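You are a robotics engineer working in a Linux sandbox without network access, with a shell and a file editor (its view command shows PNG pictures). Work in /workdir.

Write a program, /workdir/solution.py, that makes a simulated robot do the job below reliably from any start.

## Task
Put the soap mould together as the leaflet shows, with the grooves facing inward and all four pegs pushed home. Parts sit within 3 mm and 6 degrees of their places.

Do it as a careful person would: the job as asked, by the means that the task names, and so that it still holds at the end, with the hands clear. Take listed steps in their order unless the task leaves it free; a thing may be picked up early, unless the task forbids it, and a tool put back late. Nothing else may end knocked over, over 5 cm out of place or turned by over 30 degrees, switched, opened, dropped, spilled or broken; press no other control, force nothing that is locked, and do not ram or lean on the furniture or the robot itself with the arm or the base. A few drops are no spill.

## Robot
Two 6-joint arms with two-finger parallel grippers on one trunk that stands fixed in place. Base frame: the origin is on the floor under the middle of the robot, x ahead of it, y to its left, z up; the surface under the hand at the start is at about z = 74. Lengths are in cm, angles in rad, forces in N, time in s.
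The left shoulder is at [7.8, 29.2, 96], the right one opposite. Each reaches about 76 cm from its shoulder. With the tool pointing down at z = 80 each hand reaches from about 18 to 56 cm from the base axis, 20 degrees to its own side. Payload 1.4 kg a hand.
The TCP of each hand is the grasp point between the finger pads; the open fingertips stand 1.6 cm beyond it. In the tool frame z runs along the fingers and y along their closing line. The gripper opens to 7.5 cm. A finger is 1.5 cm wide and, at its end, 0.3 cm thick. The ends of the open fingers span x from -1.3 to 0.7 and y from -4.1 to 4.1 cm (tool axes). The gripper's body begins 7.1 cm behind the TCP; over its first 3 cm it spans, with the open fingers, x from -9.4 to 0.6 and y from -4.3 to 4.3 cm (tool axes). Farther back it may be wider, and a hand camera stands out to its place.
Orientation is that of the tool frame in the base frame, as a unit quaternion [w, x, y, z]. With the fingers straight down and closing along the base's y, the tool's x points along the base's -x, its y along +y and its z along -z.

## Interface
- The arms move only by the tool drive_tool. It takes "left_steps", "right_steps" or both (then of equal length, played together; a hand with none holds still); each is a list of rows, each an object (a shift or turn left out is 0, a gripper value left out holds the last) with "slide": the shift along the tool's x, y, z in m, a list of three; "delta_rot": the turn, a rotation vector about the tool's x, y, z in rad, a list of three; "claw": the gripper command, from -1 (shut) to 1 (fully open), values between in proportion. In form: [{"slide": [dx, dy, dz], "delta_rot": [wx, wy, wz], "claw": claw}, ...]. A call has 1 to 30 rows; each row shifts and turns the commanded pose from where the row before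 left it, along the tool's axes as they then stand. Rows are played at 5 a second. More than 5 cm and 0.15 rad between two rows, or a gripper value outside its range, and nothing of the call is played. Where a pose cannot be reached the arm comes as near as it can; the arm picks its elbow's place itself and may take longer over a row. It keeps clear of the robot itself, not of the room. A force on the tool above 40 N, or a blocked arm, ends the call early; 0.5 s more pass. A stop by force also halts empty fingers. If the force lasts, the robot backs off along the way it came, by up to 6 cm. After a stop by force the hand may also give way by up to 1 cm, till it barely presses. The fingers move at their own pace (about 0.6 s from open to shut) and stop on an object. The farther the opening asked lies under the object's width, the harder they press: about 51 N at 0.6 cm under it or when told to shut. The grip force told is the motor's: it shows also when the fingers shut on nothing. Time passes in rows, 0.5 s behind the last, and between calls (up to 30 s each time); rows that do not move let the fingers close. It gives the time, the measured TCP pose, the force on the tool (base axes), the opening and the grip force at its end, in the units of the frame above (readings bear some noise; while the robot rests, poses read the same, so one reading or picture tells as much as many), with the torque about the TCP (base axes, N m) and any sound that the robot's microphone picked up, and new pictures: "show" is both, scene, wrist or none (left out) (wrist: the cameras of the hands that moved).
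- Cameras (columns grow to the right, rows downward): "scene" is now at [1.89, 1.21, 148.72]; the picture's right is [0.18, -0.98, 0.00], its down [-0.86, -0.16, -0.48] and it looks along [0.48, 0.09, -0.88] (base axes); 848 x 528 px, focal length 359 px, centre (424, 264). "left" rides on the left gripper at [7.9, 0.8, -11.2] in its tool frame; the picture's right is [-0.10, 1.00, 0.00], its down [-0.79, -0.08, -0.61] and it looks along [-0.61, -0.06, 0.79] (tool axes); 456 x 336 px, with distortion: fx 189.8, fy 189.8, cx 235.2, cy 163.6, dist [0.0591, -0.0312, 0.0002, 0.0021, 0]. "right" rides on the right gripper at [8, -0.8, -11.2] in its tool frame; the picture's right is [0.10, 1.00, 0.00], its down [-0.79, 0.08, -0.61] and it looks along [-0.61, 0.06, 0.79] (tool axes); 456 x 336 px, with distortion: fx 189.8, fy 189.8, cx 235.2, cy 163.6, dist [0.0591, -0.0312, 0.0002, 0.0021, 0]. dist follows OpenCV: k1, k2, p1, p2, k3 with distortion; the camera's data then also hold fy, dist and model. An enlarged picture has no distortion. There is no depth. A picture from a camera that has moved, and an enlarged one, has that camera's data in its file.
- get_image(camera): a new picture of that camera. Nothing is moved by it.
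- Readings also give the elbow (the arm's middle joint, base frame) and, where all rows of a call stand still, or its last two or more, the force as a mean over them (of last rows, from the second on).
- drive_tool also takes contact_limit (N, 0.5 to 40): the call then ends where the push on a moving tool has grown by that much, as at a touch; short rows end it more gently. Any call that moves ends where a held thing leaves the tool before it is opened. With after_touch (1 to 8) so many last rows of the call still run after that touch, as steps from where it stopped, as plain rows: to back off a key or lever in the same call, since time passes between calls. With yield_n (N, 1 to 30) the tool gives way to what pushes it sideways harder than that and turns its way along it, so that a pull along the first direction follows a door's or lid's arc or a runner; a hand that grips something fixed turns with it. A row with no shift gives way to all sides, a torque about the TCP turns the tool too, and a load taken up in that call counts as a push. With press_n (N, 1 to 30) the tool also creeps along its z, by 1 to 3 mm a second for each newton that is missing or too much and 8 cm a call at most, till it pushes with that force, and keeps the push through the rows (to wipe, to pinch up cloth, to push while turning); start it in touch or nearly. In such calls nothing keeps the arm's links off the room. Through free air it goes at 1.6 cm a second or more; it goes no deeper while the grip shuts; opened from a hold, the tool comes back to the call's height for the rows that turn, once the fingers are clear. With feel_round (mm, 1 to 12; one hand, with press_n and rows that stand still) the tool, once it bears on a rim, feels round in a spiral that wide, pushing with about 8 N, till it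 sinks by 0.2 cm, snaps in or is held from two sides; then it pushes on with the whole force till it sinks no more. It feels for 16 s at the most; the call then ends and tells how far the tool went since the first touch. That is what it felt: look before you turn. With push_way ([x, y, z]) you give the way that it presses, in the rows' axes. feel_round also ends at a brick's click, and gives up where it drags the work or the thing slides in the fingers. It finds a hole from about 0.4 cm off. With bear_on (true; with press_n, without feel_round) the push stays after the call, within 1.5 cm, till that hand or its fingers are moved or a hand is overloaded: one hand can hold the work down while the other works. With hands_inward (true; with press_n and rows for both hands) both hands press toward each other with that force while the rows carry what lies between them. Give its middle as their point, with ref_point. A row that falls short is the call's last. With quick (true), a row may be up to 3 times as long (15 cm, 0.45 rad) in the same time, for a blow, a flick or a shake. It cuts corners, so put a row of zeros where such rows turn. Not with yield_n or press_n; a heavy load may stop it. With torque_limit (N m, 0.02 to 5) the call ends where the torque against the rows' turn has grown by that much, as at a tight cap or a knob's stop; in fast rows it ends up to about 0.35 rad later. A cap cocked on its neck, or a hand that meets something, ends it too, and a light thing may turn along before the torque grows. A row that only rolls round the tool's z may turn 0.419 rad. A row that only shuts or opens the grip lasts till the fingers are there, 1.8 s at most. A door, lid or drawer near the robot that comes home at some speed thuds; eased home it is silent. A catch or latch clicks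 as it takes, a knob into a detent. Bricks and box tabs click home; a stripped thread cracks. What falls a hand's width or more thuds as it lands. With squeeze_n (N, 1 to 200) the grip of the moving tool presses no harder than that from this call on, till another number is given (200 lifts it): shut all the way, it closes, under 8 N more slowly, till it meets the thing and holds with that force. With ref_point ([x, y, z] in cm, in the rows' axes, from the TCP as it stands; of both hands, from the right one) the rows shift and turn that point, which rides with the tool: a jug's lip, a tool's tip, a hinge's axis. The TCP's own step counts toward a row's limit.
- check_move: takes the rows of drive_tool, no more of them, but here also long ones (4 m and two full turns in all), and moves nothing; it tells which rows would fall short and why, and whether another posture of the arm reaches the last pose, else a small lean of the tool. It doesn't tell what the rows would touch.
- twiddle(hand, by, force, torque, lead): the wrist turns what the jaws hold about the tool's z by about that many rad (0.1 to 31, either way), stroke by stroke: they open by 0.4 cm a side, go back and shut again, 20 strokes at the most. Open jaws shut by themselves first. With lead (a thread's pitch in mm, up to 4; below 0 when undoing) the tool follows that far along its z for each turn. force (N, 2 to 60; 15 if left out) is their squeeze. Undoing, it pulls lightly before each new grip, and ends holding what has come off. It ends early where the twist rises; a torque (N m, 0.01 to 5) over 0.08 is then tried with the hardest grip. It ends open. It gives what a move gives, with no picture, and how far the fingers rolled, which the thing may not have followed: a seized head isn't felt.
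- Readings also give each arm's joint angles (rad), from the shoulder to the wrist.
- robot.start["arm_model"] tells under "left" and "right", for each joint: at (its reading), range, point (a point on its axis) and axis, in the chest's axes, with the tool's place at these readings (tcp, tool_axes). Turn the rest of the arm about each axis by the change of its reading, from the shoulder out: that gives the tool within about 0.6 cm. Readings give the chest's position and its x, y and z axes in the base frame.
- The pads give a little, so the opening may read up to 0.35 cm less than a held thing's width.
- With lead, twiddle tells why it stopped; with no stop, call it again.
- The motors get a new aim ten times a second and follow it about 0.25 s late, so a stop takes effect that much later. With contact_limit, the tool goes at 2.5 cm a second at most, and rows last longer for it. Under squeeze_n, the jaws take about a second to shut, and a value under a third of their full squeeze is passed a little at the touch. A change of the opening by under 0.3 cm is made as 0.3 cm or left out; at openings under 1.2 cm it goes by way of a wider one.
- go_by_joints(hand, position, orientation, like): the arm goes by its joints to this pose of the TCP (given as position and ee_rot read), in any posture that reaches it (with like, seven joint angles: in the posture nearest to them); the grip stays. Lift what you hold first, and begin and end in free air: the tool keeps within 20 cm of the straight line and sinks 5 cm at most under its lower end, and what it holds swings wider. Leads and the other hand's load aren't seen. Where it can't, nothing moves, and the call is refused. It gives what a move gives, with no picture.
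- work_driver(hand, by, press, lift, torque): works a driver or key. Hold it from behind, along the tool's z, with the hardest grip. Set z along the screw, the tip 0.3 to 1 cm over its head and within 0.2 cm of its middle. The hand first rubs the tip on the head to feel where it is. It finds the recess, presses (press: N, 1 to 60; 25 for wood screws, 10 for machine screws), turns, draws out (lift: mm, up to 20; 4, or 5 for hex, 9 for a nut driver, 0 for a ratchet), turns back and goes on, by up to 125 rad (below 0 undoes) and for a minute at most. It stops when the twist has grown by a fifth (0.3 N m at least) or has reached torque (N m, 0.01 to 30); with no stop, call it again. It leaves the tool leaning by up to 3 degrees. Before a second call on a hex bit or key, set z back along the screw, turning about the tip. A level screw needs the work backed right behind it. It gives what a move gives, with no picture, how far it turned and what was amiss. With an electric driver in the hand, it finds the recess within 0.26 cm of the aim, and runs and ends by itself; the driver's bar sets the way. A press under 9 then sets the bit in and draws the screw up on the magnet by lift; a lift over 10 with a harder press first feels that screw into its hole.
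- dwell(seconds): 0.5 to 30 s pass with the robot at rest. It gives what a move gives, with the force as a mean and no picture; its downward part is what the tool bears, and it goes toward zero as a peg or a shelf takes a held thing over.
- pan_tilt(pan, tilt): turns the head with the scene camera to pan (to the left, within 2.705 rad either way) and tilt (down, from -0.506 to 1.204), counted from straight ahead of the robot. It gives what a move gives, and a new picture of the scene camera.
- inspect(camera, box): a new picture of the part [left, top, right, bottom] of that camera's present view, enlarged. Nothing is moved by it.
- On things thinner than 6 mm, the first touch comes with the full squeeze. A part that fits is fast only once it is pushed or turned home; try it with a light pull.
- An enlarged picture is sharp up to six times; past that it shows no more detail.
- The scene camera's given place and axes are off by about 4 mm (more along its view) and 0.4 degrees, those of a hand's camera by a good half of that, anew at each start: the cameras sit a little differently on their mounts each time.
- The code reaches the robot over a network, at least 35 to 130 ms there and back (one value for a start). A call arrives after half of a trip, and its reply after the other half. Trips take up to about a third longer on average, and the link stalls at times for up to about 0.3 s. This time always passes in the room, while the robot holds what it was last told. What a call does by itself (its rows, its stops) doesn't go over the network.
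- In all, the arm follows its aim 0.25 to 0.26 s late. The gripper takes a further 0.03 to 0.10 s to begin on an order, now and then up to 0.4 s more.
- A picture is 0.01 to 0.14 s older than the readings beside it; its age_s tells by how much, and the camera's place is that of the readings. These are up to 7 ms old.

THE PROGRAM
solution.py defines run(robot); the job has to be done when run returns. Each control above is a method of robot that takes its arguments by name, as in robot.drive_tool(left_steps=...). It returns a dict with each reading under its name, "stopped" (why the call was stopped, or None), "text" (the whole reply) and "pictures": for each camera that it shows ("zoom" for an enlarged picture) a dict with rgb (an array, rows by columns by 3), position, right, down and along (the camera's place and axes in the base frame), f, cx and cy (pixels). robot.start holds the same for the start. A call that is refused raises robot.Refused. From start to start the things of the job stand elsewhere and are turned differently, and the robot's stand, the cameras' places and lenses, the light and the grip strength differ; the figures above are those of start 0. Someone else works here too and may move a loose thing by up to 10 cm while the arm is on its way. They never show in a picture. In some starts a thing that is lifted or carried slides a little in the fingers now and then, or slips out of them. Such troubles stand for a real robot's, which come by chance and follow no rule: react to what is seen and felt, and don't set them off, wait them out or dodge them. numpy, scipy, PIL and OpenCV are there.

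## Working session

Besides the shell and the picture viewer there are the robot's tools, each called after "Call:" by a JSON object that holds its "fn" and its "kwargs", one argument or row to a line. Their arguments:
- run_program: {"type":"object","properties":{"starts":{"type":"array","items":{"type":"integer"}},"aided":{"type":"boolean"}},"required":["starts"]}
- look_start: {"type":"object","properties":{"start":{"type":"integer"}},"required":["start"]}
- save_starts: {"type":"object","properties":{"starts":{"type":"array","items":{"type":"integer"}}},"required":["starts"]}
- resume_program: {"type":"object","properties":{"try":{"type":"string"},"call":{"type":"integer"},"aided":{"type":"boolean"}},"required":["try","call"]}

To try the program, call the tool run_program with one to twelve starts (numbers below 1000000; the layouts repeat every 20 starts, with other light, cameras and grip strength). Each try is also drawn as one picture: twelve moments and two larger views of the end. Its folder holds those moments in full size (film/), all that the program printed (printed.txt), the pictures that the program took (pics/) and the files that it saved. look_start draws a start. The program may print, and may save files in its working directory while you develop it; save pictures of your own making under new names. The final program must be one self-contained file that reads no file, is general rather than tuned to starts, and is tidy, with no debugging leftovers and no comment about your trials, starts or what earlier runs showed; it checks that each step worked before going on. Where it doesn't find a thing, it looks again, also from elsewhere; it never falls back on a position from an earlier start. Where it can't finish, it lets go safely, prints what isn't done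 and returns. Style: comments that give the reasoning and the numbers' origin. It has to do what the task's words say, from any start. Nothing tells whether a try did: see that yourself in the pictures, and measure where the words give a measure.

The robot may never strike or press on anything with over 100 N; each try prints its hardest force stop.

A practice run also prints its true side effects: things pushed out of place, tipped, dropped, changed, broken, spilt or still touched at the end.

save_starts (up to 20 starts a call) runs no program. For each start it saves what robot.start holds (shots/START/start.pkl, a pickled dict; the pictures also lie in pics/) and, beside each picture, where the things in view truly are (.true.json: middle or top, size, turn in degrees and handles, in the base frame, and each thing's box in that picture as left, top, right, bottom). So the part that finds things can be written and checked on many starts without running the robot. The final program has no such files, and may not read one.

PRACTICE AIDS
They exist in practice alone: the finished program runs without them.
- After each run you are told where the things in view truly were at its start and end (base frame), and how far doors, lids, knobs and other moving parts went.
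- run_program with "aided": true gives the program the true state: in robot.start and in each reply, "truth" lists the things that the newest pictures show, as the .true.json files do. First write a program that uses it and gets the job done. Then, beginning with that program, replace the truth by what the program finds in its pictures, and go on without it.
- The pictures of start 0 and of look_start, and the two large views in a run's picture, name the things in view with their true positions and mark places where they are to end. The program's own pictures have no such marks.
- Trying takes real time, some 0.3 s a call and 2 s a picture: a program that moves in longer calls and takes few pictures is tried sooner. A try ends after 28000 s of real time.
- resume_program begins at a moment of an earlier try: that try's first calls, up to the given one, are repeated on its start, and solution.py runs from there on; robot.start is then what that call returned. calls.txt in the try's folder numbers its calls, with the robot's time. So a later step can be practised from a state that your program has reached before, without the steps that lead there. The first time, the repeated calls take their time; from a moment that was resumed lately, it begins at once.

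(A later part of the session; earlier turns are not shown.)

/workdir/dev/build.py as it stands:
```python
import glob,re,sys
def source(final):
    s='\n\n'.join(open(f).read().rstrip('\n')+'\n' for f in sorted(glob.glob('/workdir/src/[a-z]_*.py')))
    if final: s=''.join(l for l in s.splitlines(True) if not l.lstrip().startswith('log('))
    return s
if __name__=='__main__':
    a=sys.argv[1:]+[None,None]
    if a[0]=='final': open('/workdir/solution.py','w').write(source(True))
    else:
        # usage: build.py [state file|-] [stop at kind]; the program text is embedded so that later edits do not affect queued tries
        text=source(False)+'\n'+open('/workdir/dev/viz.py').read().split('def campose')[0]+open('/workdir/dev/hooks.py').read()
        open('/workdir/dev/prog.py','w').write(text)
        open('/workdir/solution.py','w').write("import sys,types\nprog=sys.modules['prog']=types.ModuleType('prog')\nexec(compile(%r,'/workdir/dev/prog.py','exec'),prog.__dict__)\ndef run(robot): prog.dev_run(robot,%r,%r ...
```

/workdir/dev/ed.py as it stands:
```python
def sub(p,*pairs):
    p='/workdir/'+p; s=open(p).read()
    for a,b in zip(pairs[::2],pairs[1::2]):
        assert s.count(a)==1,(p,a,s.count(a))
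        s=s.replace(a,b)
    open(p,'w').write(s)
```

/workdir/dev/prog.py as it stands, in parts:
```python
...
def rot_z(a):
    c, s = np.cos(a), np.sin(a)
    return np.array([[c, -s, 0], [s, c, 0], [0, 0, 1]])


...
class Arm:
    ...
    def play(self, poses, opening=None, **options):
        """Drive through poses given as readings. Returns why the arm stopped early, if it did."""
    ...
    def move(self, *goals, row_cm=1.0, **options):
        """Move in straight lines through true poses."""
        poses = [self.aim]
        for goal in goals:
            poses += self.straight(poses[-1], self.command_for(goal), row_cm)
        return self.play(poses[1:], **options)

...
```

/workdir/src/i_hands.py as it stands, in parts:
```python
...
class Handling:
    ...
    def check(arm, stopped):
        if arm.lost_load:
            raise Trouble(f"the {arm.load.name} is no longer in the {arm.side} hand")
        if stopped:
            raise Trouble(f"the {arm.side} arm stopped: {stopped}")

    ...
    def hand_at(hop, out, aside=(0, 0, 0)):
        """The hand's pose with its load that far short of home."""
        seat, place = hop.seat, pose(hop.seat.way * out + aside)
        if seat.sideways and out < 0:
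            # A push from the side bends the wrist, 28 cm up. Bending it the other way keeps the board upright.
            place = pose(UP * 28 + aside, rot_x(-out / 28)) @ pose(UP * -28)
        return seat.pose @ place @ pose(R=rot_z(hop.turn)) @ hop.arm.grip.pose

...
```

```bash
cd /workdir; ls; wc -l src/*.py; sed -n 330,520p src/i_hands.py
```

```text
data
dev
pics
runs
shots
solution.py
src
src_018
src_030
src_033
src_034
src_043
start0
tmp
   162 src/a_geom.py
   171 src/b_shape.py
   104 src/c_parts.py
   283 src/d_fit.py
   152 src/e_survey.py
   193 src/f_arm.py
   463 src/g_world.py
   430 src/h_plan.py
   478 src/i_hands.py
   238 src/j_job.py
  2674 total
        arm, part, seat, entry = hop.arm, hop.part, hop.seat, hop.seat.depth + 0.3
        self.travel(arm, self.hand_at(hop, 0, seat.approach))
        views = self.look_at_load(arm, seat, 0.35, 1.0).views
        if part.kind in GROOVES and groove_sign(part, views, self.world.bodies()) < -0.3:
            part.pose = part.pose @ pose(R=rot_z(np.pi))
            arm.grip.pose = inv(part.pose) @ arm.hand.pose
            raise Trouble(f"the {part.name} has its grooves the other way")
        low = self.hand_at(hop, 0, seat.approach)
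        self.go(arm, self.raised(arm, low, arm.hand.pose[2, 3] - low[2, 3] - 1.5), low, row_cm=2.0)
        self.look_at_load(arm, seat, 0.15)
        try:
            if seat.depth:
                self.go(arm, self.hand_at(hop, entry, UP * 0.15 * seat.sideways), row_cm=0.5)
                self.look_at_load(arm, seat)
            home = self.work_in(hop)
        except Trouble:
            if not arm.lost_load:
                self.back_out(hop)
            raise
        self.let_go(arm, seat)
        return home

    def back_out(self, hop):
        """Draw the load clear of its seat. One that is well in, or does not come, is left there instead, for with
        it the hand would carry off half the mould."""
        arm, seat = hop.arm, hop.seat
        if seat.short_by(hop.part) > seat.depth / 2:
            stopped = arm.move(self.hand_at(hop, seat.depth + 0.8))
            if not stopped and apart(arm.aim, arm.reading)[0] < 1.0:
                return
        self.let_go(arm, seat)

    def press_home(self, hop):
        """Take hold of a part that stands proud of its seat and push it in."""
        self.seize(hop)
        try:
            self.look_at_load(hop.arm, hop.seat)
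            self.work_in(hop)
        finally:
            self.let_go(hop.arm, hop.seat)

    def prise_back(self, divider):
        """Bring back the end of a long divider that is wedged beside its groove. A push would only slide the mould,
        so the shut fingers go into the narrowed cell and open to a little over its proper width."""
        seat, obstacles = divider.seat, Obstacles(self.world)
        # An end that seems too high has gone away from the head camera, one that seems too low toward it.
        x, _, rise = max(seat.ends_of(divider), key=lambda end: abs(end[2]))
        cell = np.sign([x, rise * seat.pose[0, 1], 1]) * [9.8, LONG_Y[1], 4.3]
        grips = [Grip(cell, heading, pitch, 0, 0).pose for heading in (0, np.pi) for pitch in (-10, 0, 10, 20)]
        arm, grip = max(((arm, T) for T in grips if obstacles.lets_in(seat.pose @ T, 2, 0.1) for arm in self.world.arms),
                        key=lambda hold: hold[0].model.margin(seat.pose @ hold[1]))
        self.come_down(arm, self.world.base, lambda: seat.pose @ grip, 0)
        for opening in (2, 3, 3.5, 3.9, 2):
            arm.set_opening(opening)
        self.go(arm, backed_off(arm.hand.pose), row_cm=1.0)

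    def work_in(self, hop):
        """Move the load home in stages. The fits are about as close as the arm's scatter, so a part may catch on a
        rim; it is then drawn back and tried again a little to one side. Returns whether it is right home."""
        arm, part, seat = hop.arm, hop.part, hop.seat
        # The arm yields 1 cm to 25 N from below but to 2.5 N from the side; `give` makes a firm, harmless push.
        # Stages of 1.56 times that also meet the second rim of a short divider, half way down, with that push.
        give = 1.5 if seat.sideways else 0.55
        enough = 4 if seat.sideways else 20     # N; the base slides at about 5
        stages = [*np.arange(seat.depth - give, 0, -1.56 * give), -0.6 * give]
        hover = UP * 0.05 * seat.sideways       # a side board slides more easily just off the base
        across = np.array([[1, 0, 0], np.cross(seat.way, [1, 0, 0]) * (0.5 if seat.sideways else 1)])
        stage, failures = sum(out > max(seat.short_by(part), 0) for out in stages), collections.Counter()
        again, harder, first_grip = False, 0.0, arm.grip.pose
        while stage < len(stages):
            out, tries, at_rim = stages[stage], failures[stage], stage == 0 and seat.depth > 0
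            nearly_home = seat.short_by(part) < min(seat.depth / 2, 0.9)
            swung = apart(first_grip, arm.grip.pose)[1] > 12 * DEG or arm.model.margin(self.hand_at(hop, out)) < -0.01
            if again and (swung or tries > self.TRIES[not at_rim] / (1 + (out < 0 and nearly_home))):
                if nearly_home:
                    # There the part stays put, and a fresh grip may do what this one cannot.
                    return False
                raise Trouble(f"the {part.name} does not go into its seat")
            # The tries spread out like the seeds of a sunflower. Inside the seat it takes more to shift the part,
            # and one that sticks there is pushed harder, if there is force to spare.
            radius = (0.045 if at_rim else 0.11) * np.sqrt(max(tries - 1, 0))
            aside = hover + radius * np.array([np.cos(2.4 * tries), np.sin(2.4 * tries)]) @ across
            spare = arm.force @ seat.pose[:3, :3] @ seat.way < enough
            harder = min(harder + 0.18 * spare, 0.55) if again and not at_rim else 0.0
            if again:
                # Heights seen from above may be 3 mm off; where the part has caught, there the rim is.
                caught = min(seat.short_by(part), seat.depth + 0.5)
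                back = max(caught, seat.depth) + 0.3 if at_rim else min(caught + 0.6 * give, seat.depth + 0.3)
                self.check(arm, arm.move(self.hand_at(hop, back, aside), row_cm=give))
                if at_rim:
                    arm.learn_sag()
                elif part.kind == "short divider":
                    # The slots that it crosses may lie at the very end of its play, so it is wiggled down, with 2 to 3 N.
                    stroke = 0.7 + 0.1 * tries
                    zigzag = [self.hand_at(hop, at, [0, (-1) ** k * stroke, 0])
                              for k, at in enumerate(np.arange(min(back, out + 0.9), out, -0.1))]
                    self.check(arm, arm.move(*zigzag))
            self.check(arm, arm.move(self.hand_at(hop, out - harder, aside), row_cm=0.6 * give))
            # Caught at one end, a part swings between the pads under some 5 N, and the hand hardly lags.
            allowed = seat.slack if out < 0 else out + 0.6 * give
            if out < 0 or stage < 2 or seat.short_by(part) > allowed - 0.1:
                self.look_at_load(arm, seat, 0.08, 3, pressing=True)
            log("stage", out, "try", tries, "short", seat.short_by(part), own_step(self.hand_at(hop, out), arm.hand.pose), arm.force)
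            again = seat.short_by(part) > allowed
            if again and seat.short_by(part) > max(seat.depth - 0.8, seat.depth / 2):
                stage = 0
            failures[stage] += again
            stage += not again
        return True

    def let_go(self, arm, seat):
        part, grip = arm.load, arm.grip
        # The push is taken off first, or the hand would spring on when the fingers open.
        arm.move(shifted(arm.hand.pose, seat.pose[:3, :3] @ seat.way * -0.05))
        arm.set_opening(grip.opening)
        arm.load, part.fallen = None, False
        part.ride_on(None)
        if seat.parent is None:
            part.pose = pose([*part.pose[:2, 3], seat.pose[2, 3]], rot_z(yaw_of(part.pose)))
        else:
            part.pose = seat.pose
            seat.take(part)
        self.go(arm, backed_off(arm.hand.pose), row_cm=1.0)
        fit = self.look_at(arm, part, 0.4 if seat.parent is self.world.base else 1.0)
        log("let go", part.name, own_step(seat.pose, part.pose))
        for other in self.world.group(self.world.base):
            support, count = fit.support(other)
            if count > 40 and support < 0.14 * other.plainness:
                raise Trouble(f"the {other.name} does not sit as it should")

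    def lay_down(self, arm):
        """The last resort: lower the load on to a free stretch of the table, the way it was taken, and let go."""
        part, grip, obstacles = arm.load, arm.grip, Obstacles(self.world, [arm.load])
        turned = part.shape.vertices @ grip.attitude.T
        hovering = pose([*-turned[:, :2].mean(0), 0.6 - turned[:, 2].min()], grip.attitude)
        places = sorted((seat.pose @ hovering for seat in free_places(self.world, part)),
                        key=lambda T: -arm.model.margin(T @ grip.pose))
        hand = next(T @ grip.pose for T in places if obstacles.room_for_part(T, part.shape) > 0.5
                    and obstacles.lets_in(T @ grip.pose, grip.opening, 0.4))
        try:
            self.travel(arm, hand)
        except Trouble:
            if np.linalg.norm((arm.hand.pose - hand)[:2, 3]) > 3:
                raise
        arm.move(hand, shifted(hand, UP * -0.6))
        arm.set_opening(grip.opening)
        self.world.lose(part)
        arm.load = None
        self.go(arm, backed_off(arm.hand.pose))
```

```bash
cd /workdir; cat dev/lg.sh; grep -n "stage\|Trouble\|trouble\|let go" runs/052_start6022/printed.txt | head -60 | cut -c1-200
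```

```text
#!/bin/bash
# short digest of a log
grep -E "HOP|HANDOVER|DROP|truth|SET DOWN|fallen|wide|PRESS|let go|TROUBLE|missing|search|PULL|SOUND|stopped|Error|END|mount" runs/$1/log.txt | cut -c1-${2:-170}
1:Trouble: the short divider 2 does not go into its seat
2:Trouble: the short divider 2 does not go into its seat
```

```bash
cd /workdir; cat src/f_arm.py; cat src/c_parts.py
```

```text
# ---------------------------------------------------------------------------
# One arm. Its readings come from the motors and are some degrees off, so it
# learns their faults from the cameras and takes its goals as true poses.
# ---------------------------------------------------------------------------

class Trouble(Exception):
    """A step did not go as planned."""


FULL_OPENING = 7.5


def camera_pose(picture):
    u, _, v = np.linalg.svd(np.c_[picture["right"], picture["down"], picture["along"]])
    return pose(picture["position"], u @ v)


class Kinematics:
    """Where a hand truly is at given joint readings. The faults are the zeros of the six joints, the shoulder's
    place as the head camera sees it, and the hand's place on the wrist; they explain all but SCATTER."""

    SPREAD = np.r_[np.array([1, 1, 1, 2.5, 2, 2]) * DEG, doubt_of(0.7, 0.6), doubt_of(0.15, 0.3)]
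    SCATTER = doubt_of(0.1, 0.25)

    def __init__(self, side):
        self.side, self.root = side, pose(ARM_ROOT[side])
        self.faults, self.knowledge = np.zeros(18), np.diag(self.SPREAD**-2.0)
        self.rest = np.eye(4)       # what the faults left unexplained at the last look

    def _ends(self, faults):
        return self.root @ stepped(faults[6:12]) @ inv(self.root), stepped(faults[12:]) @ self.rest

    def pose_at(self, q, change=0):
        faults = self.faults + change
        before, after = self._ends(faults)
        return before @ tool_pose(self.side, q + faults[:6]) @ after

    def joints_for(self, T):
        """The joint readings at which the hand truly has the pose T; T may be an array of poses."""
        before, after = self._ends(self.faults)
        return joints_for(self.side, inv(before) @ T @ inv(after)) - self.faults[:6]

    @property
    def ranges(self):
        """The lowest and highest joint readings. The joints' ends bind both the readings and the true angles."""
        return JOINT_LOW - np.minimum(self.faults[:6], 0), JOINT_HIGH - np.maximum(self.faults[:6], 0)

    def margin(self, *poses, least_bend=0.2):
        """How near a joint comes to its end in these poses, each of which may be an array of them. The nearly
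        straight elbow counts as an end."""
        q, (low, high) = self.joints_for(np.array(poses)), self.ranges
        room = np.minimum(q - low, high - q)
        room[..., 2] = np.minimum(0.5 * (q[..., 2] - FOREARM_BEND - least_bend), room[..., 2])
        return room.min((0, -1))

    def _slopes(self, q):
        T = self.pose_at(q)
        return np.array([own_step(T, self.pose_at(q, change)) for change in 1e-3 * np.eye(18)]).T / 1e-3

    def doubt(self, q):
        J = self._slopes(q)
        return np.sqrt(np.diag(J @ np.linalg.solve(self.knowledge, J.T)))

    def learn(self, q, T, weight):
        """A step of a Kalman filter; the more surprising the measured pose T is, the less it counts."""
        self.rest = np.eye(4)
        J, miss = self._slopes(q), own_step(self.pose_at(q), T)
        surprise = miss @ np.linalg.solve(J @ np.linalg.solve(self.knowledge, J.T) + np.diag(self.SCATTER**2), miss)
        gain = J.T / self.SCATTER**2 * weight / (1 + surprise / 20)
        self.knowledge += gain @ J
        self.faults += np.linalg.solve(self.knowledge, gain @ miss)
        self.rest = inv(self.pose_at(q)) @ T


class Arm:
    ROW_CM, ROW_RAD = 3.5, 0.13     # a little under the limits of drive_tool

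    def __init__(self, robot, side):
        self.robot, self.side = robot, side
        self.sign = 1 if side == "left" else -1
        self.resting = np.array([self.sign * 1.35, 0.1, 1.7, 1.3, 0, 0])    # swung out of the head camera's view
        self.hand = Node(side + " hand", np.eye(4), PALM)
        self.fingers = [Node("finger", np.eye(4), FINGERS[s], self.hand) for s in BOTH]
        self.grasp = Node("grasp", np.eye(4), parent=self.hand)     # a load rides on this point between the pads
        self.links = [Node("link", np.eye(4), shape) for shape in (UPPER_LINK, FOREARM_LINK, WRIST)]
        self.model, self.unseen = Kinematics(side), 100.0
        self.load = self.grip = self.reading = None
        self.note(robot.start)
        self.start_afresh()
        self.picture = robot.start["pictures"][side]
        self.mount = inv(self.reading) @ camera_pose(self.picture)
        self.camera = Node(side + " camera", self.mount, parent=self.hand)
        self.table, self.acquainted = None, False

    @property
    def body(self):
        return [self.hand] + self.fingers + self.links

    @property
    def lost_load(self):
        """The soft pads make the opening read up to 0.35 cm less than the width of what they hold."""
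        return self.load is not None and self.gap < self.grip.width - min(0.45, 0.6 * self.grip.width)

    def note(self, reply):
        """Take over the readings of a reply."""
        self.stance = {name: list(reply[self.side + key]) for name, key in
                       (("position", "_position"), ("orientation", "_ee_rot"), ("like", "_joint angles"))}
        reading = pose(self.stance["position"], Rotation.from_quat(np.roll(self.stance["orientation"], -1)).as_matrix())
        if self.reading is not None:
            self.unseen += np.dot(apart(self.reading, reading), [1, 20])
        self.reading, self.joints = reading, joints_for(self.side, reading)
        self.gap, self.force = reply[self.side + "_finger_gap"], np.array(reply[self.side + "_ft_force"])
        self.hand.local = self.model.pose_at(self.joints)
        for s, node in zip(BOTH, self.fingers):
            node.local = pose([0, s * self.gap / 2, 0])
        for node, frame in zip(self.links, arm_frames(self.side, self.joints)):
            node.local = frame

    def seen(self):
        """The hand's frame has just been measured. Looks close together tell little that is new."""
        self.model.learn(self.joints, self.hand.pose, min(self.unseen / 30, 1) ** 2 * self.acquainted)
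        self.unseen = 0.0

    def doubt(self):
        """How far the hand may lie from where it is believed; this grows as it moves unseen."""
        return doubt_of(0.12, 0.4) + min(self.unseen / 60, 1) * (doubt_of(0.1, 0.2) + self.model.doubt(self.joints))

    def play(self, poses, opening=None, **options):
        """Drive through poses given as readings. Returns why the arm stopped early, if it did."""
        for first in range(0, len(poses), 30):
            rows = []
            for T in poses[first:first + 30]:
                step = own_step(self.aim, T)
                rows.append({"slide": (step[:3] / 100).tolist(), "delta_rot": step[3:].tolist()})
                if opening is not None:
                    rows[-1]["claw"] = float(np.clip(2 * opening / FULL_OPENING - 1, -1, 1))
                self.aim = T
            reply = self.robot.drive_tool(**{self.side + "_steps": rows}, **options)
            self.note(reply)
            stopped = reply["stopped"] or next((line for line in reply if "out of reach" in line), None)
            if stopped:
                # The robot then commands the pose at which it stands.
                self.start_afresh()
                return stopped
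        return None

    def start_afresh(self):
        self.aim, self.trim = self.reading, np.zeros(6)

    def give_way(self):
        """Command the pose at which the hand stands. Rows can't do that, as they only tell changes, and the robot
        cuts a command short without saying so where the arm would meet its body."""
        self.start_afresh()
        with contextlib.suppress(self.robot.Refused):
            self.note(self.robot.go_by_joints(hand=self.side, **self.stance))

    def spaced(self, along, row_cm=ROW_CM):
        """Poses along a curve from 0 to 1, starting and ending gently, as few as the row limits allow."""
        count = 1
        while True:
            share = np.linspace(0, 1, count + 1)
            poses = [along(s) for s in (share + share**2 * (3 - 2 * share)) / 2]
            worst = (np.array([apart(a, b) for a, b in zip(poses, poses[1:])]) / [row_cm, self.ROW_RAD]).max()
            if worst <= 1:
                return poses[1:]
            count = max(count + 1, int(count * worst))

    def straight(self, start, goal, row_cm=ROW_CM):
        step = step_between(start, goal)
        return self.spaced(lambda share: nudged(start, step * share), row_cm)

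    def swung(self, start, goal):
        """Poses between two sets of joint angles; unlike a straight line they are all within reach."""
        return self.spaced(lambda share: tool_pose(self.side, start + (goal - start) * share))

    def command_for(self, T):
        return nudged(tool_pose(self.side, self.model.joints_for(T)), self.trim)

    def move(self, *goals, row_cm=1.0, **options):
        """Move in straight lines through true poses."""
        poses = [self.aim]
        for goal in goals:
            poses += self.straight(poses[-1], self.command_for(goal), row_cm)
        return self.play(poses[1:], **options)

    def learn_sag(self):
        """Call with the hand free. Each move ends some 0.5 mm off at random, so only a part of the lag is lasting."""
        lag = step_between(self.reading, self.aim)
        if np.linalg.norm(lag[:3]) < 0.7:
            self.trim += 0.35 * (lag - self.trim)

    def set_opening(self, opening):
        return self.play([self.aim] * 2, opening)
# ---------------------------------------------------------------------------
# The parts. Each has x along its length, grooves facing +y and its origin in
# the middle of its underside. The sizes were measured by fitting these models
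# to enlarged pictures.
# ---------------------------------------------------------------------------

BASE_TOP, POCKET_DEPTH = 1.8, 0.6
END_X, SIDE_Y = 12.92, 8.1             # middles of the mounted end and side boards
LONG_Y, SHORT_X = (-2.555, 2.555), (-7.368, -2.456, 2.456, 7.368)
PEG_Y, DOWEL_Y = 9.32, 5.1
TENON_TOP = 4.08                       # above the end board's underside
RACK_FLOOR, BLOCK_FLOOR, BLOCK_TOP = 0.6, 0.5, 2.75
SHORT_SLOTS, LONG_SLOTS = (-5.55, -1.85, 1.85, 5.55), (-2.1, 2.1)
BOTH = (-1, 1)


def end_board():
    shape = Shape(PALE_WOOD).blocks(
        [box(-7.41, 7.41, -0.9, 0.9, 0, 5.58), box(-10.59, 10.59, -0.9, 0.9, 2.1, TENON_TOP)],
        [box(x - 0.325, x + 0.325, 0.5, 1, -1, 6) for x in LONG_Y])
    for s in BOTH:
        root = corners(box(s * 10.59, s * 10.59, -0.9, 0.9, 2.1, TENON_TOP))[[0, 1, 3, 2]]
        tip = corners(box(s * 11, s * 11, -0.68, 0.68, 2.31, 3.87))[[0, 1, 3, 2]]
        shape.hull(np.vstack([root, tip])).loop(tip).edges.extend(np.stack([root, tip], 1))
        shape.bore(s * PEG_Y, 0, TENON_TOP, 0.5)
        shape.turned(s * DOWEL_Y, 0, [(5.58, 0.42), (6.6, 0.42), (7.2, 0.25)], [2])
    return shape.done()


def rack(length, slots):
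    width = slots[-1] + 1.58
    return Shape(RACK_WOOD).blocks([box(-length / 2, length / 2, -width, width, 0, 1.95)],
                                   [box(-9, 9, y - 0.37, y + 0.37, RACK_FLOOR, 3) for y in slots]).done()


def peg_block():
    shape = Shape(RACK_WOOD).blocks([box(-1.8, 1.8, -7, 7, 0, BLOCK_TOP)])
    for y in SHORT_SLOTS:
        shape.bore(0, y, BLOCK_TOP, 0.55)
    return shape.done()


SHAPES = {
    "base": Shape(RED_WOOD).blocks(
        [box(-16.5, 16.5, -11.5, 11.5, 0, BASE_TOP)],
        [box(s * END_X - 0.96, s * END_X + 0.96, -7.49, 7.49, BASE_TOP - POCKET_DEPTH, 2) for s in BOTH]).done(),
    "end board": end_board(),
    "side board": Shape(BROWN_WOOD).blocks(
        [box(-15.5, 15.5, -0.7, 0.7, 0, 5)],
        [box(x - 0.325, x + 0.325, 0.3, 1, -1, 6) for x in SHORT_X]
        + [box(s * END_X - 0.99, s * END_X + 0.99, -1, 1, 1.42, 3.6) for s in BOTH]).done(),
    "peg": Shape(DARK_WOOD).turned(
        0, 0, [(0, 0.24), (0.55, 0.425), (5.6, 0.425), (5.6, 0.8), (7.19, 0.8), (7.4, 0.6)], [0, 3, 5]).done(),
    "long divider": Shape(WHITE).blocks(
        [box(-12.3, 12.3, -0.235, 0.235, 0, 5)], [box(x - 0.35, x + 0.35, -1, 1, 2.43, 6) for x in SHORT_X], False).done(),
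    "short divider": Shape(WHITE).blocks(
        [box(-7.7, 7.7, -0.235, 0.235, 0, 5)], [box(x - 0.35, x + 0.35, -1, 1, -1, 2.57) for x in LONG_Y], False).done(),
    "batten": Shape(DARK_WOOD).blocks([box(-14.5, 14.5, -1, 1, 0, 1.3)])
    .bore(-END_X, 0, 1.3, 0.49).bore(END_X, 0, 1.3, 0.49).done(),
    "long rack": rack(14, LONG_SLOTS),
    "short rack": rack(10, SHORT_SLOTS),
    "peg block": peg_block(),
}


# ---------------------------------------------------------------------------
# The robot's own shape, read off pictures of it: good to a millimetre at the
# fingertips and to about a centimetre up the arm.
# ---------------------------------------------------------------------------

FINGER_FRONT = 0.67
FINGER_SECTIONS = (   # z, back edge in x, thickness
    (1.6, -0.39, 0.28), (0.6, -1.36, 0.47), (-0.6, -2.21, 0.65), (-2.0, -3.11, 1.13),
    (-4.3, -6.3, 2.15), (-5.4, -9.4, 2.5), (-7.2, -9.4, 2.5))


def finger(side):
    """One finger, with its pad in the plane y = 0 and its back toward side * y."""
    shape = Shape(ROBOT)
    cuts = [corners(box(back, FINGER_FRONT, 0, side * thick, z, z)) for z, back, thick in FINGER_SECTIONS]
    for a, b in zip(cuts, cuts[1:]):
        shape.hull(np.vstack([a, b]))
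    # Its outline as the hand's camera sees it: down the outer front edge, round the tip, up the pad's back edge.
    near_tip = FINGER_SECTIONS[:4]
    outline = np.array([(FINGER_FRONT, side * thick, z) for z, _, thick in near_tip[::-1]]
                       + [(FINGER_FRONT, 0, near_tip[0][0])] + [(back, 0, z) for z, back, _ in near_tip])
    shape.edges.extend(np.stack([outline[:-1], outline[1:]], 1))
    return shape.done()


def link(*boxes):
    shape = Shape(ROBOT)
    for b in boxes:
        shape.blocks([b])
    return shape


FINGERS = {side: finger(side) for side in BOTH}
PALM = link(box(-9.4, 0.7, -4.3, 4.3, -9.2, -6.3), box(7, 9.9, -2.1, 2.1, -13.2, -10.2),
            box(-2, 8, -1.5, 1.5, -12.7, -11.4), box(-9.4, -6, -2, 2, -11.5, -9)
            ).hull(np.vstack([ring(-4.4, 0, -9, 3.1, 8), ring(-4.4, 0, -17, 3.1, 8)])).done()
WRIST = link(box(-4, 4, -4.2, 4.2, -3.8, 10.5), box(-9.5, -4, -3.4, 3.4, 2, 11)).done()
FOREARM_LINK = link(box(-4.5, 4.5, -3.8, 3.8, 4, FOREARM), box(-6, 5, -5.5, 5.5, -4.5, 7)).done()
UPPER_LINK = link(box(-4, 4, -5, 5, -4, UPPER_ARM)).done()
```

```bash
cd /workdir; grep -n "stage\|TROUBLE\|let go\|HOP\|truth" runs/052_start6022/log.txt | head -70 | cut -c1-170
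```

```text
2:   1 HOP short divider 2 right at 1, heading 0, pitch 25 -> short divider at (2, 0) 4.43 1
19:  40 stage 4.45 try 0 short 5.36 [-0.26  0.14 -0.87 |-0.7 -0.1  0.1] [0.70 1.40 11.40]
23:  51 stage 4.45 try 1 short 4.38 [ 0.06 -0.02  0.08 | 0.3  0.2 -0.3] [-2.80 -3.40 -1.50]
26:  59 stage 3.59 try 0 short 3.69 [ 0.05 -0.06 -0.10 | 0.3  0.2 -0.5] [-0.70 -0.20 1.00]
28:  65 stage 2.73 try 0 short 2.92 [-0.01 -0.03 -0.17 | 0.3  0.2 -0.4] [-0.90 1.00 4.90]
31:  73 stage 1.88 try 0 short 2.98 [-0.43 -0.08 -1.01 | 0.1 -0.0 -0.3] [-0.30 0.50 14.60]
36: 100 stage 1.88 try 1 short 3.01 [-0.40 -0.12 -1.04 |-0.3  0.2 -0.5] [-3.20 -3.50 17.90]
41: 128 stage 1.88 try 2 short 3.03 [-0.41 -0.08 -1.06 |-0.0 -0.1 -0.7] [-5.20 -3.40 21.10]
46: 162 stage 1.88 try 3 short 3.05 [-0.42 -0.10 -1.06 |-0.3 -0.3 -0.6] [-5.20 -1.50 23.80]
51: 199 stage 1.88 try 4 short 3.04 [-0.41 -0.05 -1.09 | 0.2 -0.0 -0.6] [-8.20 -1.50 22.90]
56: 234 stage 1.88 try 5 short 3.13 [-0.43 -0.02 -1.13 | 0.3 -0.4 -0.7] [-6.90 -2.90 23.10]
61: 274 stage 1.88 try 6 short 3.15 [-0.42 -0.07 -1.13 |-0.0 -0.5 -0.4] [-8.70 -2.10 24.20]
63: 283 TROUBLE the short divider 2 does not go into its seat 
78: 303 HOP short divider 2 right at 1, heading 0, pitch 25 -> short divider at (2, 0) 5.25 1
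87: 340 stage 4.45 try 0 short 4.40 [ 0.00  0.05  0.08 | 0.2  0.2  0.0] [-0.60 0.10 0.60]
90: 350 stage 3.59 try 0 short 3.60 [ 0.02 -0.02 -0.02 | 0.2  0.0 -0.1] [0.40 -0.40 0.20]
92: 357 stage 2.73 try 0 short 2.84 [-0.11 -0.05 -0.05 | 0.3 -0.1 -0.1] [-0.10 0.90 4.30]
95: 366 stage 1.88 try 0 short 2.98 [-0.41 -0.01 -0.93 |-0.0 -0.6 -0.5] [-1.30 -1.10 13.80]
100: 399 stage 1.88 try 1 short 2.89 [-0.42 -0.00 -0.90 | 0.4 -0.1 -0.6] [-4.20 -2.40 17.00]
105: 436 stage 1.88 try 2 short 2.94 [-0.44  0.01 -0.90 | 0.4 -0.4 -0.6] [-5.90 -2.20 21.70]
110: 465 stage 1.88 try 3 short 2.98 [-0.47 -0.05 -0.92 |-0.1 -0.5 -0.2] [-6.10 -2.60 21.90]
115: 499 stage 1.88 try 4 short 2.99 [-0.45  0.01 -0.94 | 0.3 -0.5 -0.5] [-7.30 -0.50 21.80]
120: 533 stage 1.88 try 5 short 3.02 [-0.43  0.01 -0.96 | 0.1 -0.6 -0.4] [-5.10 -3.40 22.30]
125: 573 stage 1.88 try 6 short 3.04 [-0.41  0.01 -0.97 |-0.1 -0.8 -0.3] [-8.70 -1.50 21.40]
127: 582 TROUBLE the short divider 2 does not go into its seat 
151: 624 stage 0.80 try 0 short 0.90 [-0.07  0.02 -0.02 | 0.2 -0.3  0.0] [-0.40 0.10 0.00]
154: 630 stage -0.33 try 0 short 0.08 [-0.28  0.03 -0.24 | 0.3 -0.4 -0.0] [-1.20 0.00 10.60]
159: 637 let go short divider 2 [ 0.18 -0.02  0.01 |-0.0  0.0 -0.2]
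175: 652 HOP short divider 2 right at 0, heading 0, pitch 25 -> short divider at (2, 0) 4.46 1
192: 692 stage 4.45 try 0 short 4.54 [-0.01  0.06 -0.05 |-0.2 -0.2  0.1] [2.40 2.10 -0.50]
195: 704 stage 3.59 try 0 short 3.88 [-0.07  0.03 -0.22 |-0.2 -0.4  0.2] [-1.40 -0.10 0.50]
197: 711 stage 2.73 try 0 short 2.92 [-0.08  0.05 -0.13 |-0.1 -0.2  0.0] [-2.80 -1.10 1.60]
199: 715 stage 1.88 try 0 short 2.06 [-0.08  0.02 -0.15 | 0.0 -0.1  0.0] [-0.80 0.10 2.80]
202: 723 stage 1.02 try 0 short 1.29 [-0.08  0.06 -0.26 |-0.2  0.1 -0.3] [-0.30 -0.10 1.10]
204: 731 stage 0.16 try 0 short 0.34 [-0.03  0.05 -0.16 |-0.1  0.2 -0.2] [-2.70 -1.50 3.10]
207: 738 stage -0.33 try 0 short 0.32 [-0.19  0.06 -0.61 | 0.0  0.1 -0.1] [-1.00 0.20 11.40]
212: 748 let go short divider 2 [-0.05 -0.06  0.04 | 0.4 -0.3 -0.0]
```

```bash
cd /workdir/dev; cat > e.py <<'EOF'
from ed import sub
sub('src/i_hands.py', '''                    # The slots that it crosses may lie at the very end of its play, so it is wiggled down, with 2 to 3 N.
                    stroke = 0.7 + 0.1 * tries
                    zigzag = [self.hand_at(hop, at, [0, (-1) ** k * stroke, 0])
                              for k, at in enumerate(np.arange(min(back, out + 0.9), out, -0.1))]
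                    self.check(arm, arm.move(*zigzag))
''', '''                    # The slots that it crosses may lie at the very end of its play. It is led round that play with 2 to
                    # 3 N while it sinks, slowly, because friction pins it once it bears on them.
                    helix = [self.hand_at(hop, caught + 0.1 - 0.025 * k, rot_z((k + 0.5) * np.pi / 2)[:, 0]) for k in range(24)]
                    self.check(arm, arm.move(*helix))
''')
EOF
python e.py; cd ..; grep -n "def hand_at" -A8 src/i_hands.py; python dev/build.py runs/043_start6022/state_673.pkl 12
```

```text
320:    def hand_at(hop, out, aside=(0, 0, 0)):
321-        """The hand's pose with its load that far short of home."""
322-        seat, place = hop.seat, pose(hop.seat.way * out + aside)
323-        if seat.sideways and out < 0:
324-            # A push from the side bends the wrist, 28 cm up. Bending it the other way keeps the board upright.
325-            place = pose(UP * 28 + aside, rot_x(-out / 28)) @ pose(UP * -28)
326-        return seat.pose @ place @ pose(R=rot_z(hop.turn)) @ hop.arm.grip.pose
327-
328-    def put(self, hop):
```

Call:
{"fn": "resume_program", "kwargs": {
  "try": "043_start6022",
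  "call": 673
}}

```text
start 6022: the program ran to its end; ended at 806 s after 132 calls; force stops 0; side effects: none; picture: runs/053_start6022/film.png
truly, at the start (base frame, cm): soap mould base middle [40.4, 4.1, 74.9], turned 77.0 degrees; mould end board middle [62.0, -29.3, 77.6], turned 173.0 degrees; mould side board middle [45.9, 25.9, 76.5], turned 0.0 degrees; long divider middle [50.8, 45.0, 77.1], turned -1.0 degrees; top batten middle [59.7, 4.0, 74.6], turned 93.0 degrees; mould end board middle [44.6, -43.7, 77.6], turned -59.0 degrees; mould side board middle [44.0, 32.7, 76.5], turned 13.0 degrees; long divider middle [50.9, 49.2, 77.1], turned -1.0 degrees; top batten middle [51.7, 63.6, 74.6], turned 156.0 degrees; short divider middle [39.9, -18.2, 77.1], turned -87.0 degrees; mould peg middle [55.9, -18.3, 78.2], turned -102.0 degrees; short divider middle [40.1, -21.9, 77.1], turned -87.0 degrees; mould peg middle [55.1, -21.9, 78.2], turned -102.0 degrees; short divider middle [40.3, -25.6, 77.1], turned -87.0 degrees; mould peg middle [54.3, -25.5, 78.2], turned -102.0 degrees; short divider middle [40.5, -29.3, 77.1], turned -87.0 degrees
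truly, at the end (base frame, cm): soap mould base middle [40.4, 4.1, 74.9], turned 77.0 degrees; mould end board middle [37.5, -8.4, 78.8], turned -103.0 degrees; mould side board middle [32.6, 6.0, 78.3], turned 77.0 degrees; long divider middle [43.0, 3.6, 78.3], turned -103.0 degrees; mould end board middle [43.5, 16.7, 78.8], turned 77.0 degrees; mould side board middle [48.4, 2.3, 78.3], turned -103.0 degrees; long divider middle [38.1, 4.7, 78.3], turned -103.0 degrees; top batten middle [51.7, 63.6, 74.6], turned 156.0 degrees; short divider middle [39.9, -18.2, 77.1], turned -87.0 degrees; mould peg middle [28.4, -6.2, 79.5], turned -28.0 degrees; short divider middle [40.1, -21.9, 77.1], turned -87.0 degrees; mould peg middle [46.6, -10.6, 79.5], turned -178.0 degrees; short divider middle [41.2, 6.5, 78.3], turned -103.0 degrees; mould peg middle [34.5, 18.9, 79.5], turned 32.0 degrees; short divider middle [42.2, 11.3, 78.3], turned -103.0 degrees; mould peg middle [52.6, 14.5, 79.5], turned 2.0 degrees
stopped on purpose
```

```bash
cd /workdir; grep -n "stage\|TROUBLE\|let go\|HOP\|truth" runs/053_start6022/log.txt | head -70 | cut -c1-170
```

```text
2:   0 HOP short divider 2 right at 1, heading 0, pitch 25 -> short divider at (2, 0) 4.43 1
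19:  41 stage 4.45 try 0 short 5.33 [-0.18  0.09 -0.81 |-0.4  0.6  0.4] [-1.30 1.30 11.30]
23:  54 stage 4.45 try 1 short 4.50 [ 0.02 -0.03 -0.06 |-0.0  0.0 -0.4] [-0.50 -0.40 -0.40]
26:  64 stage 3.59 try 0 short 3.87 [-0.03 -0.04 -0.29 |-0.1 -0.0 -0.4] [-0.40 -0.60 1.40]
28:  70 stage 2.73 try 0 short 2.93 [ 0.00 -0.03 -0.20 | 0.1  0.2 -0.3] [-1.40 -0.70 0.00]
31:  78 stage 1.88 try 0 short 2.98 [-0.33 -0.07 -1.04 |-0.4 -0.1 -0.7] [-1.50 -2.60 9.80]
36: 133 stage 1.88 try 1 short 3.02 [-0.45  0.00 -1.03 | 0.2 -0.2 -0.4] [-2.40 0.80 18.80]
41: 186 stage 1.88 try 2 short 3.05 [-0.47 -0.05 -0.98 | 0.3 -0.6 -0.4] [-3.40 0.80 20.90]
46: 237 stage 1.88 try 3 short 3.01 [-0.48 -0.06 -0.96 | 0.1 -0.4 -0.4] [-4.60 0.00 21.40]
51: 286 stage 1.88 try 4 short 2.96 [-0.51 -0.05 -0.86 | 0.4 -0.6 -0.4] [-6.70 1.40 21.40]
55: 342 stage 1.88 try 5 short 1.49 [ 0.33  0.03  0.32 | 0.1 -0.3 -0.1] [0.30 1.80 0.00]
57: 345 stage 1.02 try 0 short 1.12 [ 0.04 -0.03 -0.13 |-0.2 -0.0 -0.0] [-0.50 1.40 0.80]
60: 353 stage 0.16 try 0 short 0.53 [-0.04 -0.14 -0.31 |-0.1 -0.5 -0.1] [-4.20 0.60 7.60]
65: 405 stage 0.16 try 1 short 0.48 [ 0.00 -0.03 -0.23 | 0.3 -0.7 -0.4] [-2.30 1.90 9.60]
68: 415 stage -0.33 try 0 short 0.49 [-0.23 -0.05 -0.67 | 0.3 -0.8 -0.2] [-2.70 0.80 12.40]
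73: 468 stage -0.33 try 1 short 0.50 [-0.23 -0.05 -0.66 | 0.2 -0.9 -0.4] [-2.90 1.20 15.30]
78: 520 stage -0.33 try 2 short 0.46 [-0.24 -0.03 -0.62 | 0.6 -0.8 -0.4] [-5.60 -0.60 18.00]
83: 567 stage -0.33 try 3 short 0.41 [-0.24 -0.04 -0.59 | 0.1 -0.7 -0.4] [-5.00 -0.50 21.50]
88: 576 let go short divider 2 [-0.07 -0.00  0.01 | 0.0 -0.2  0.3]
```

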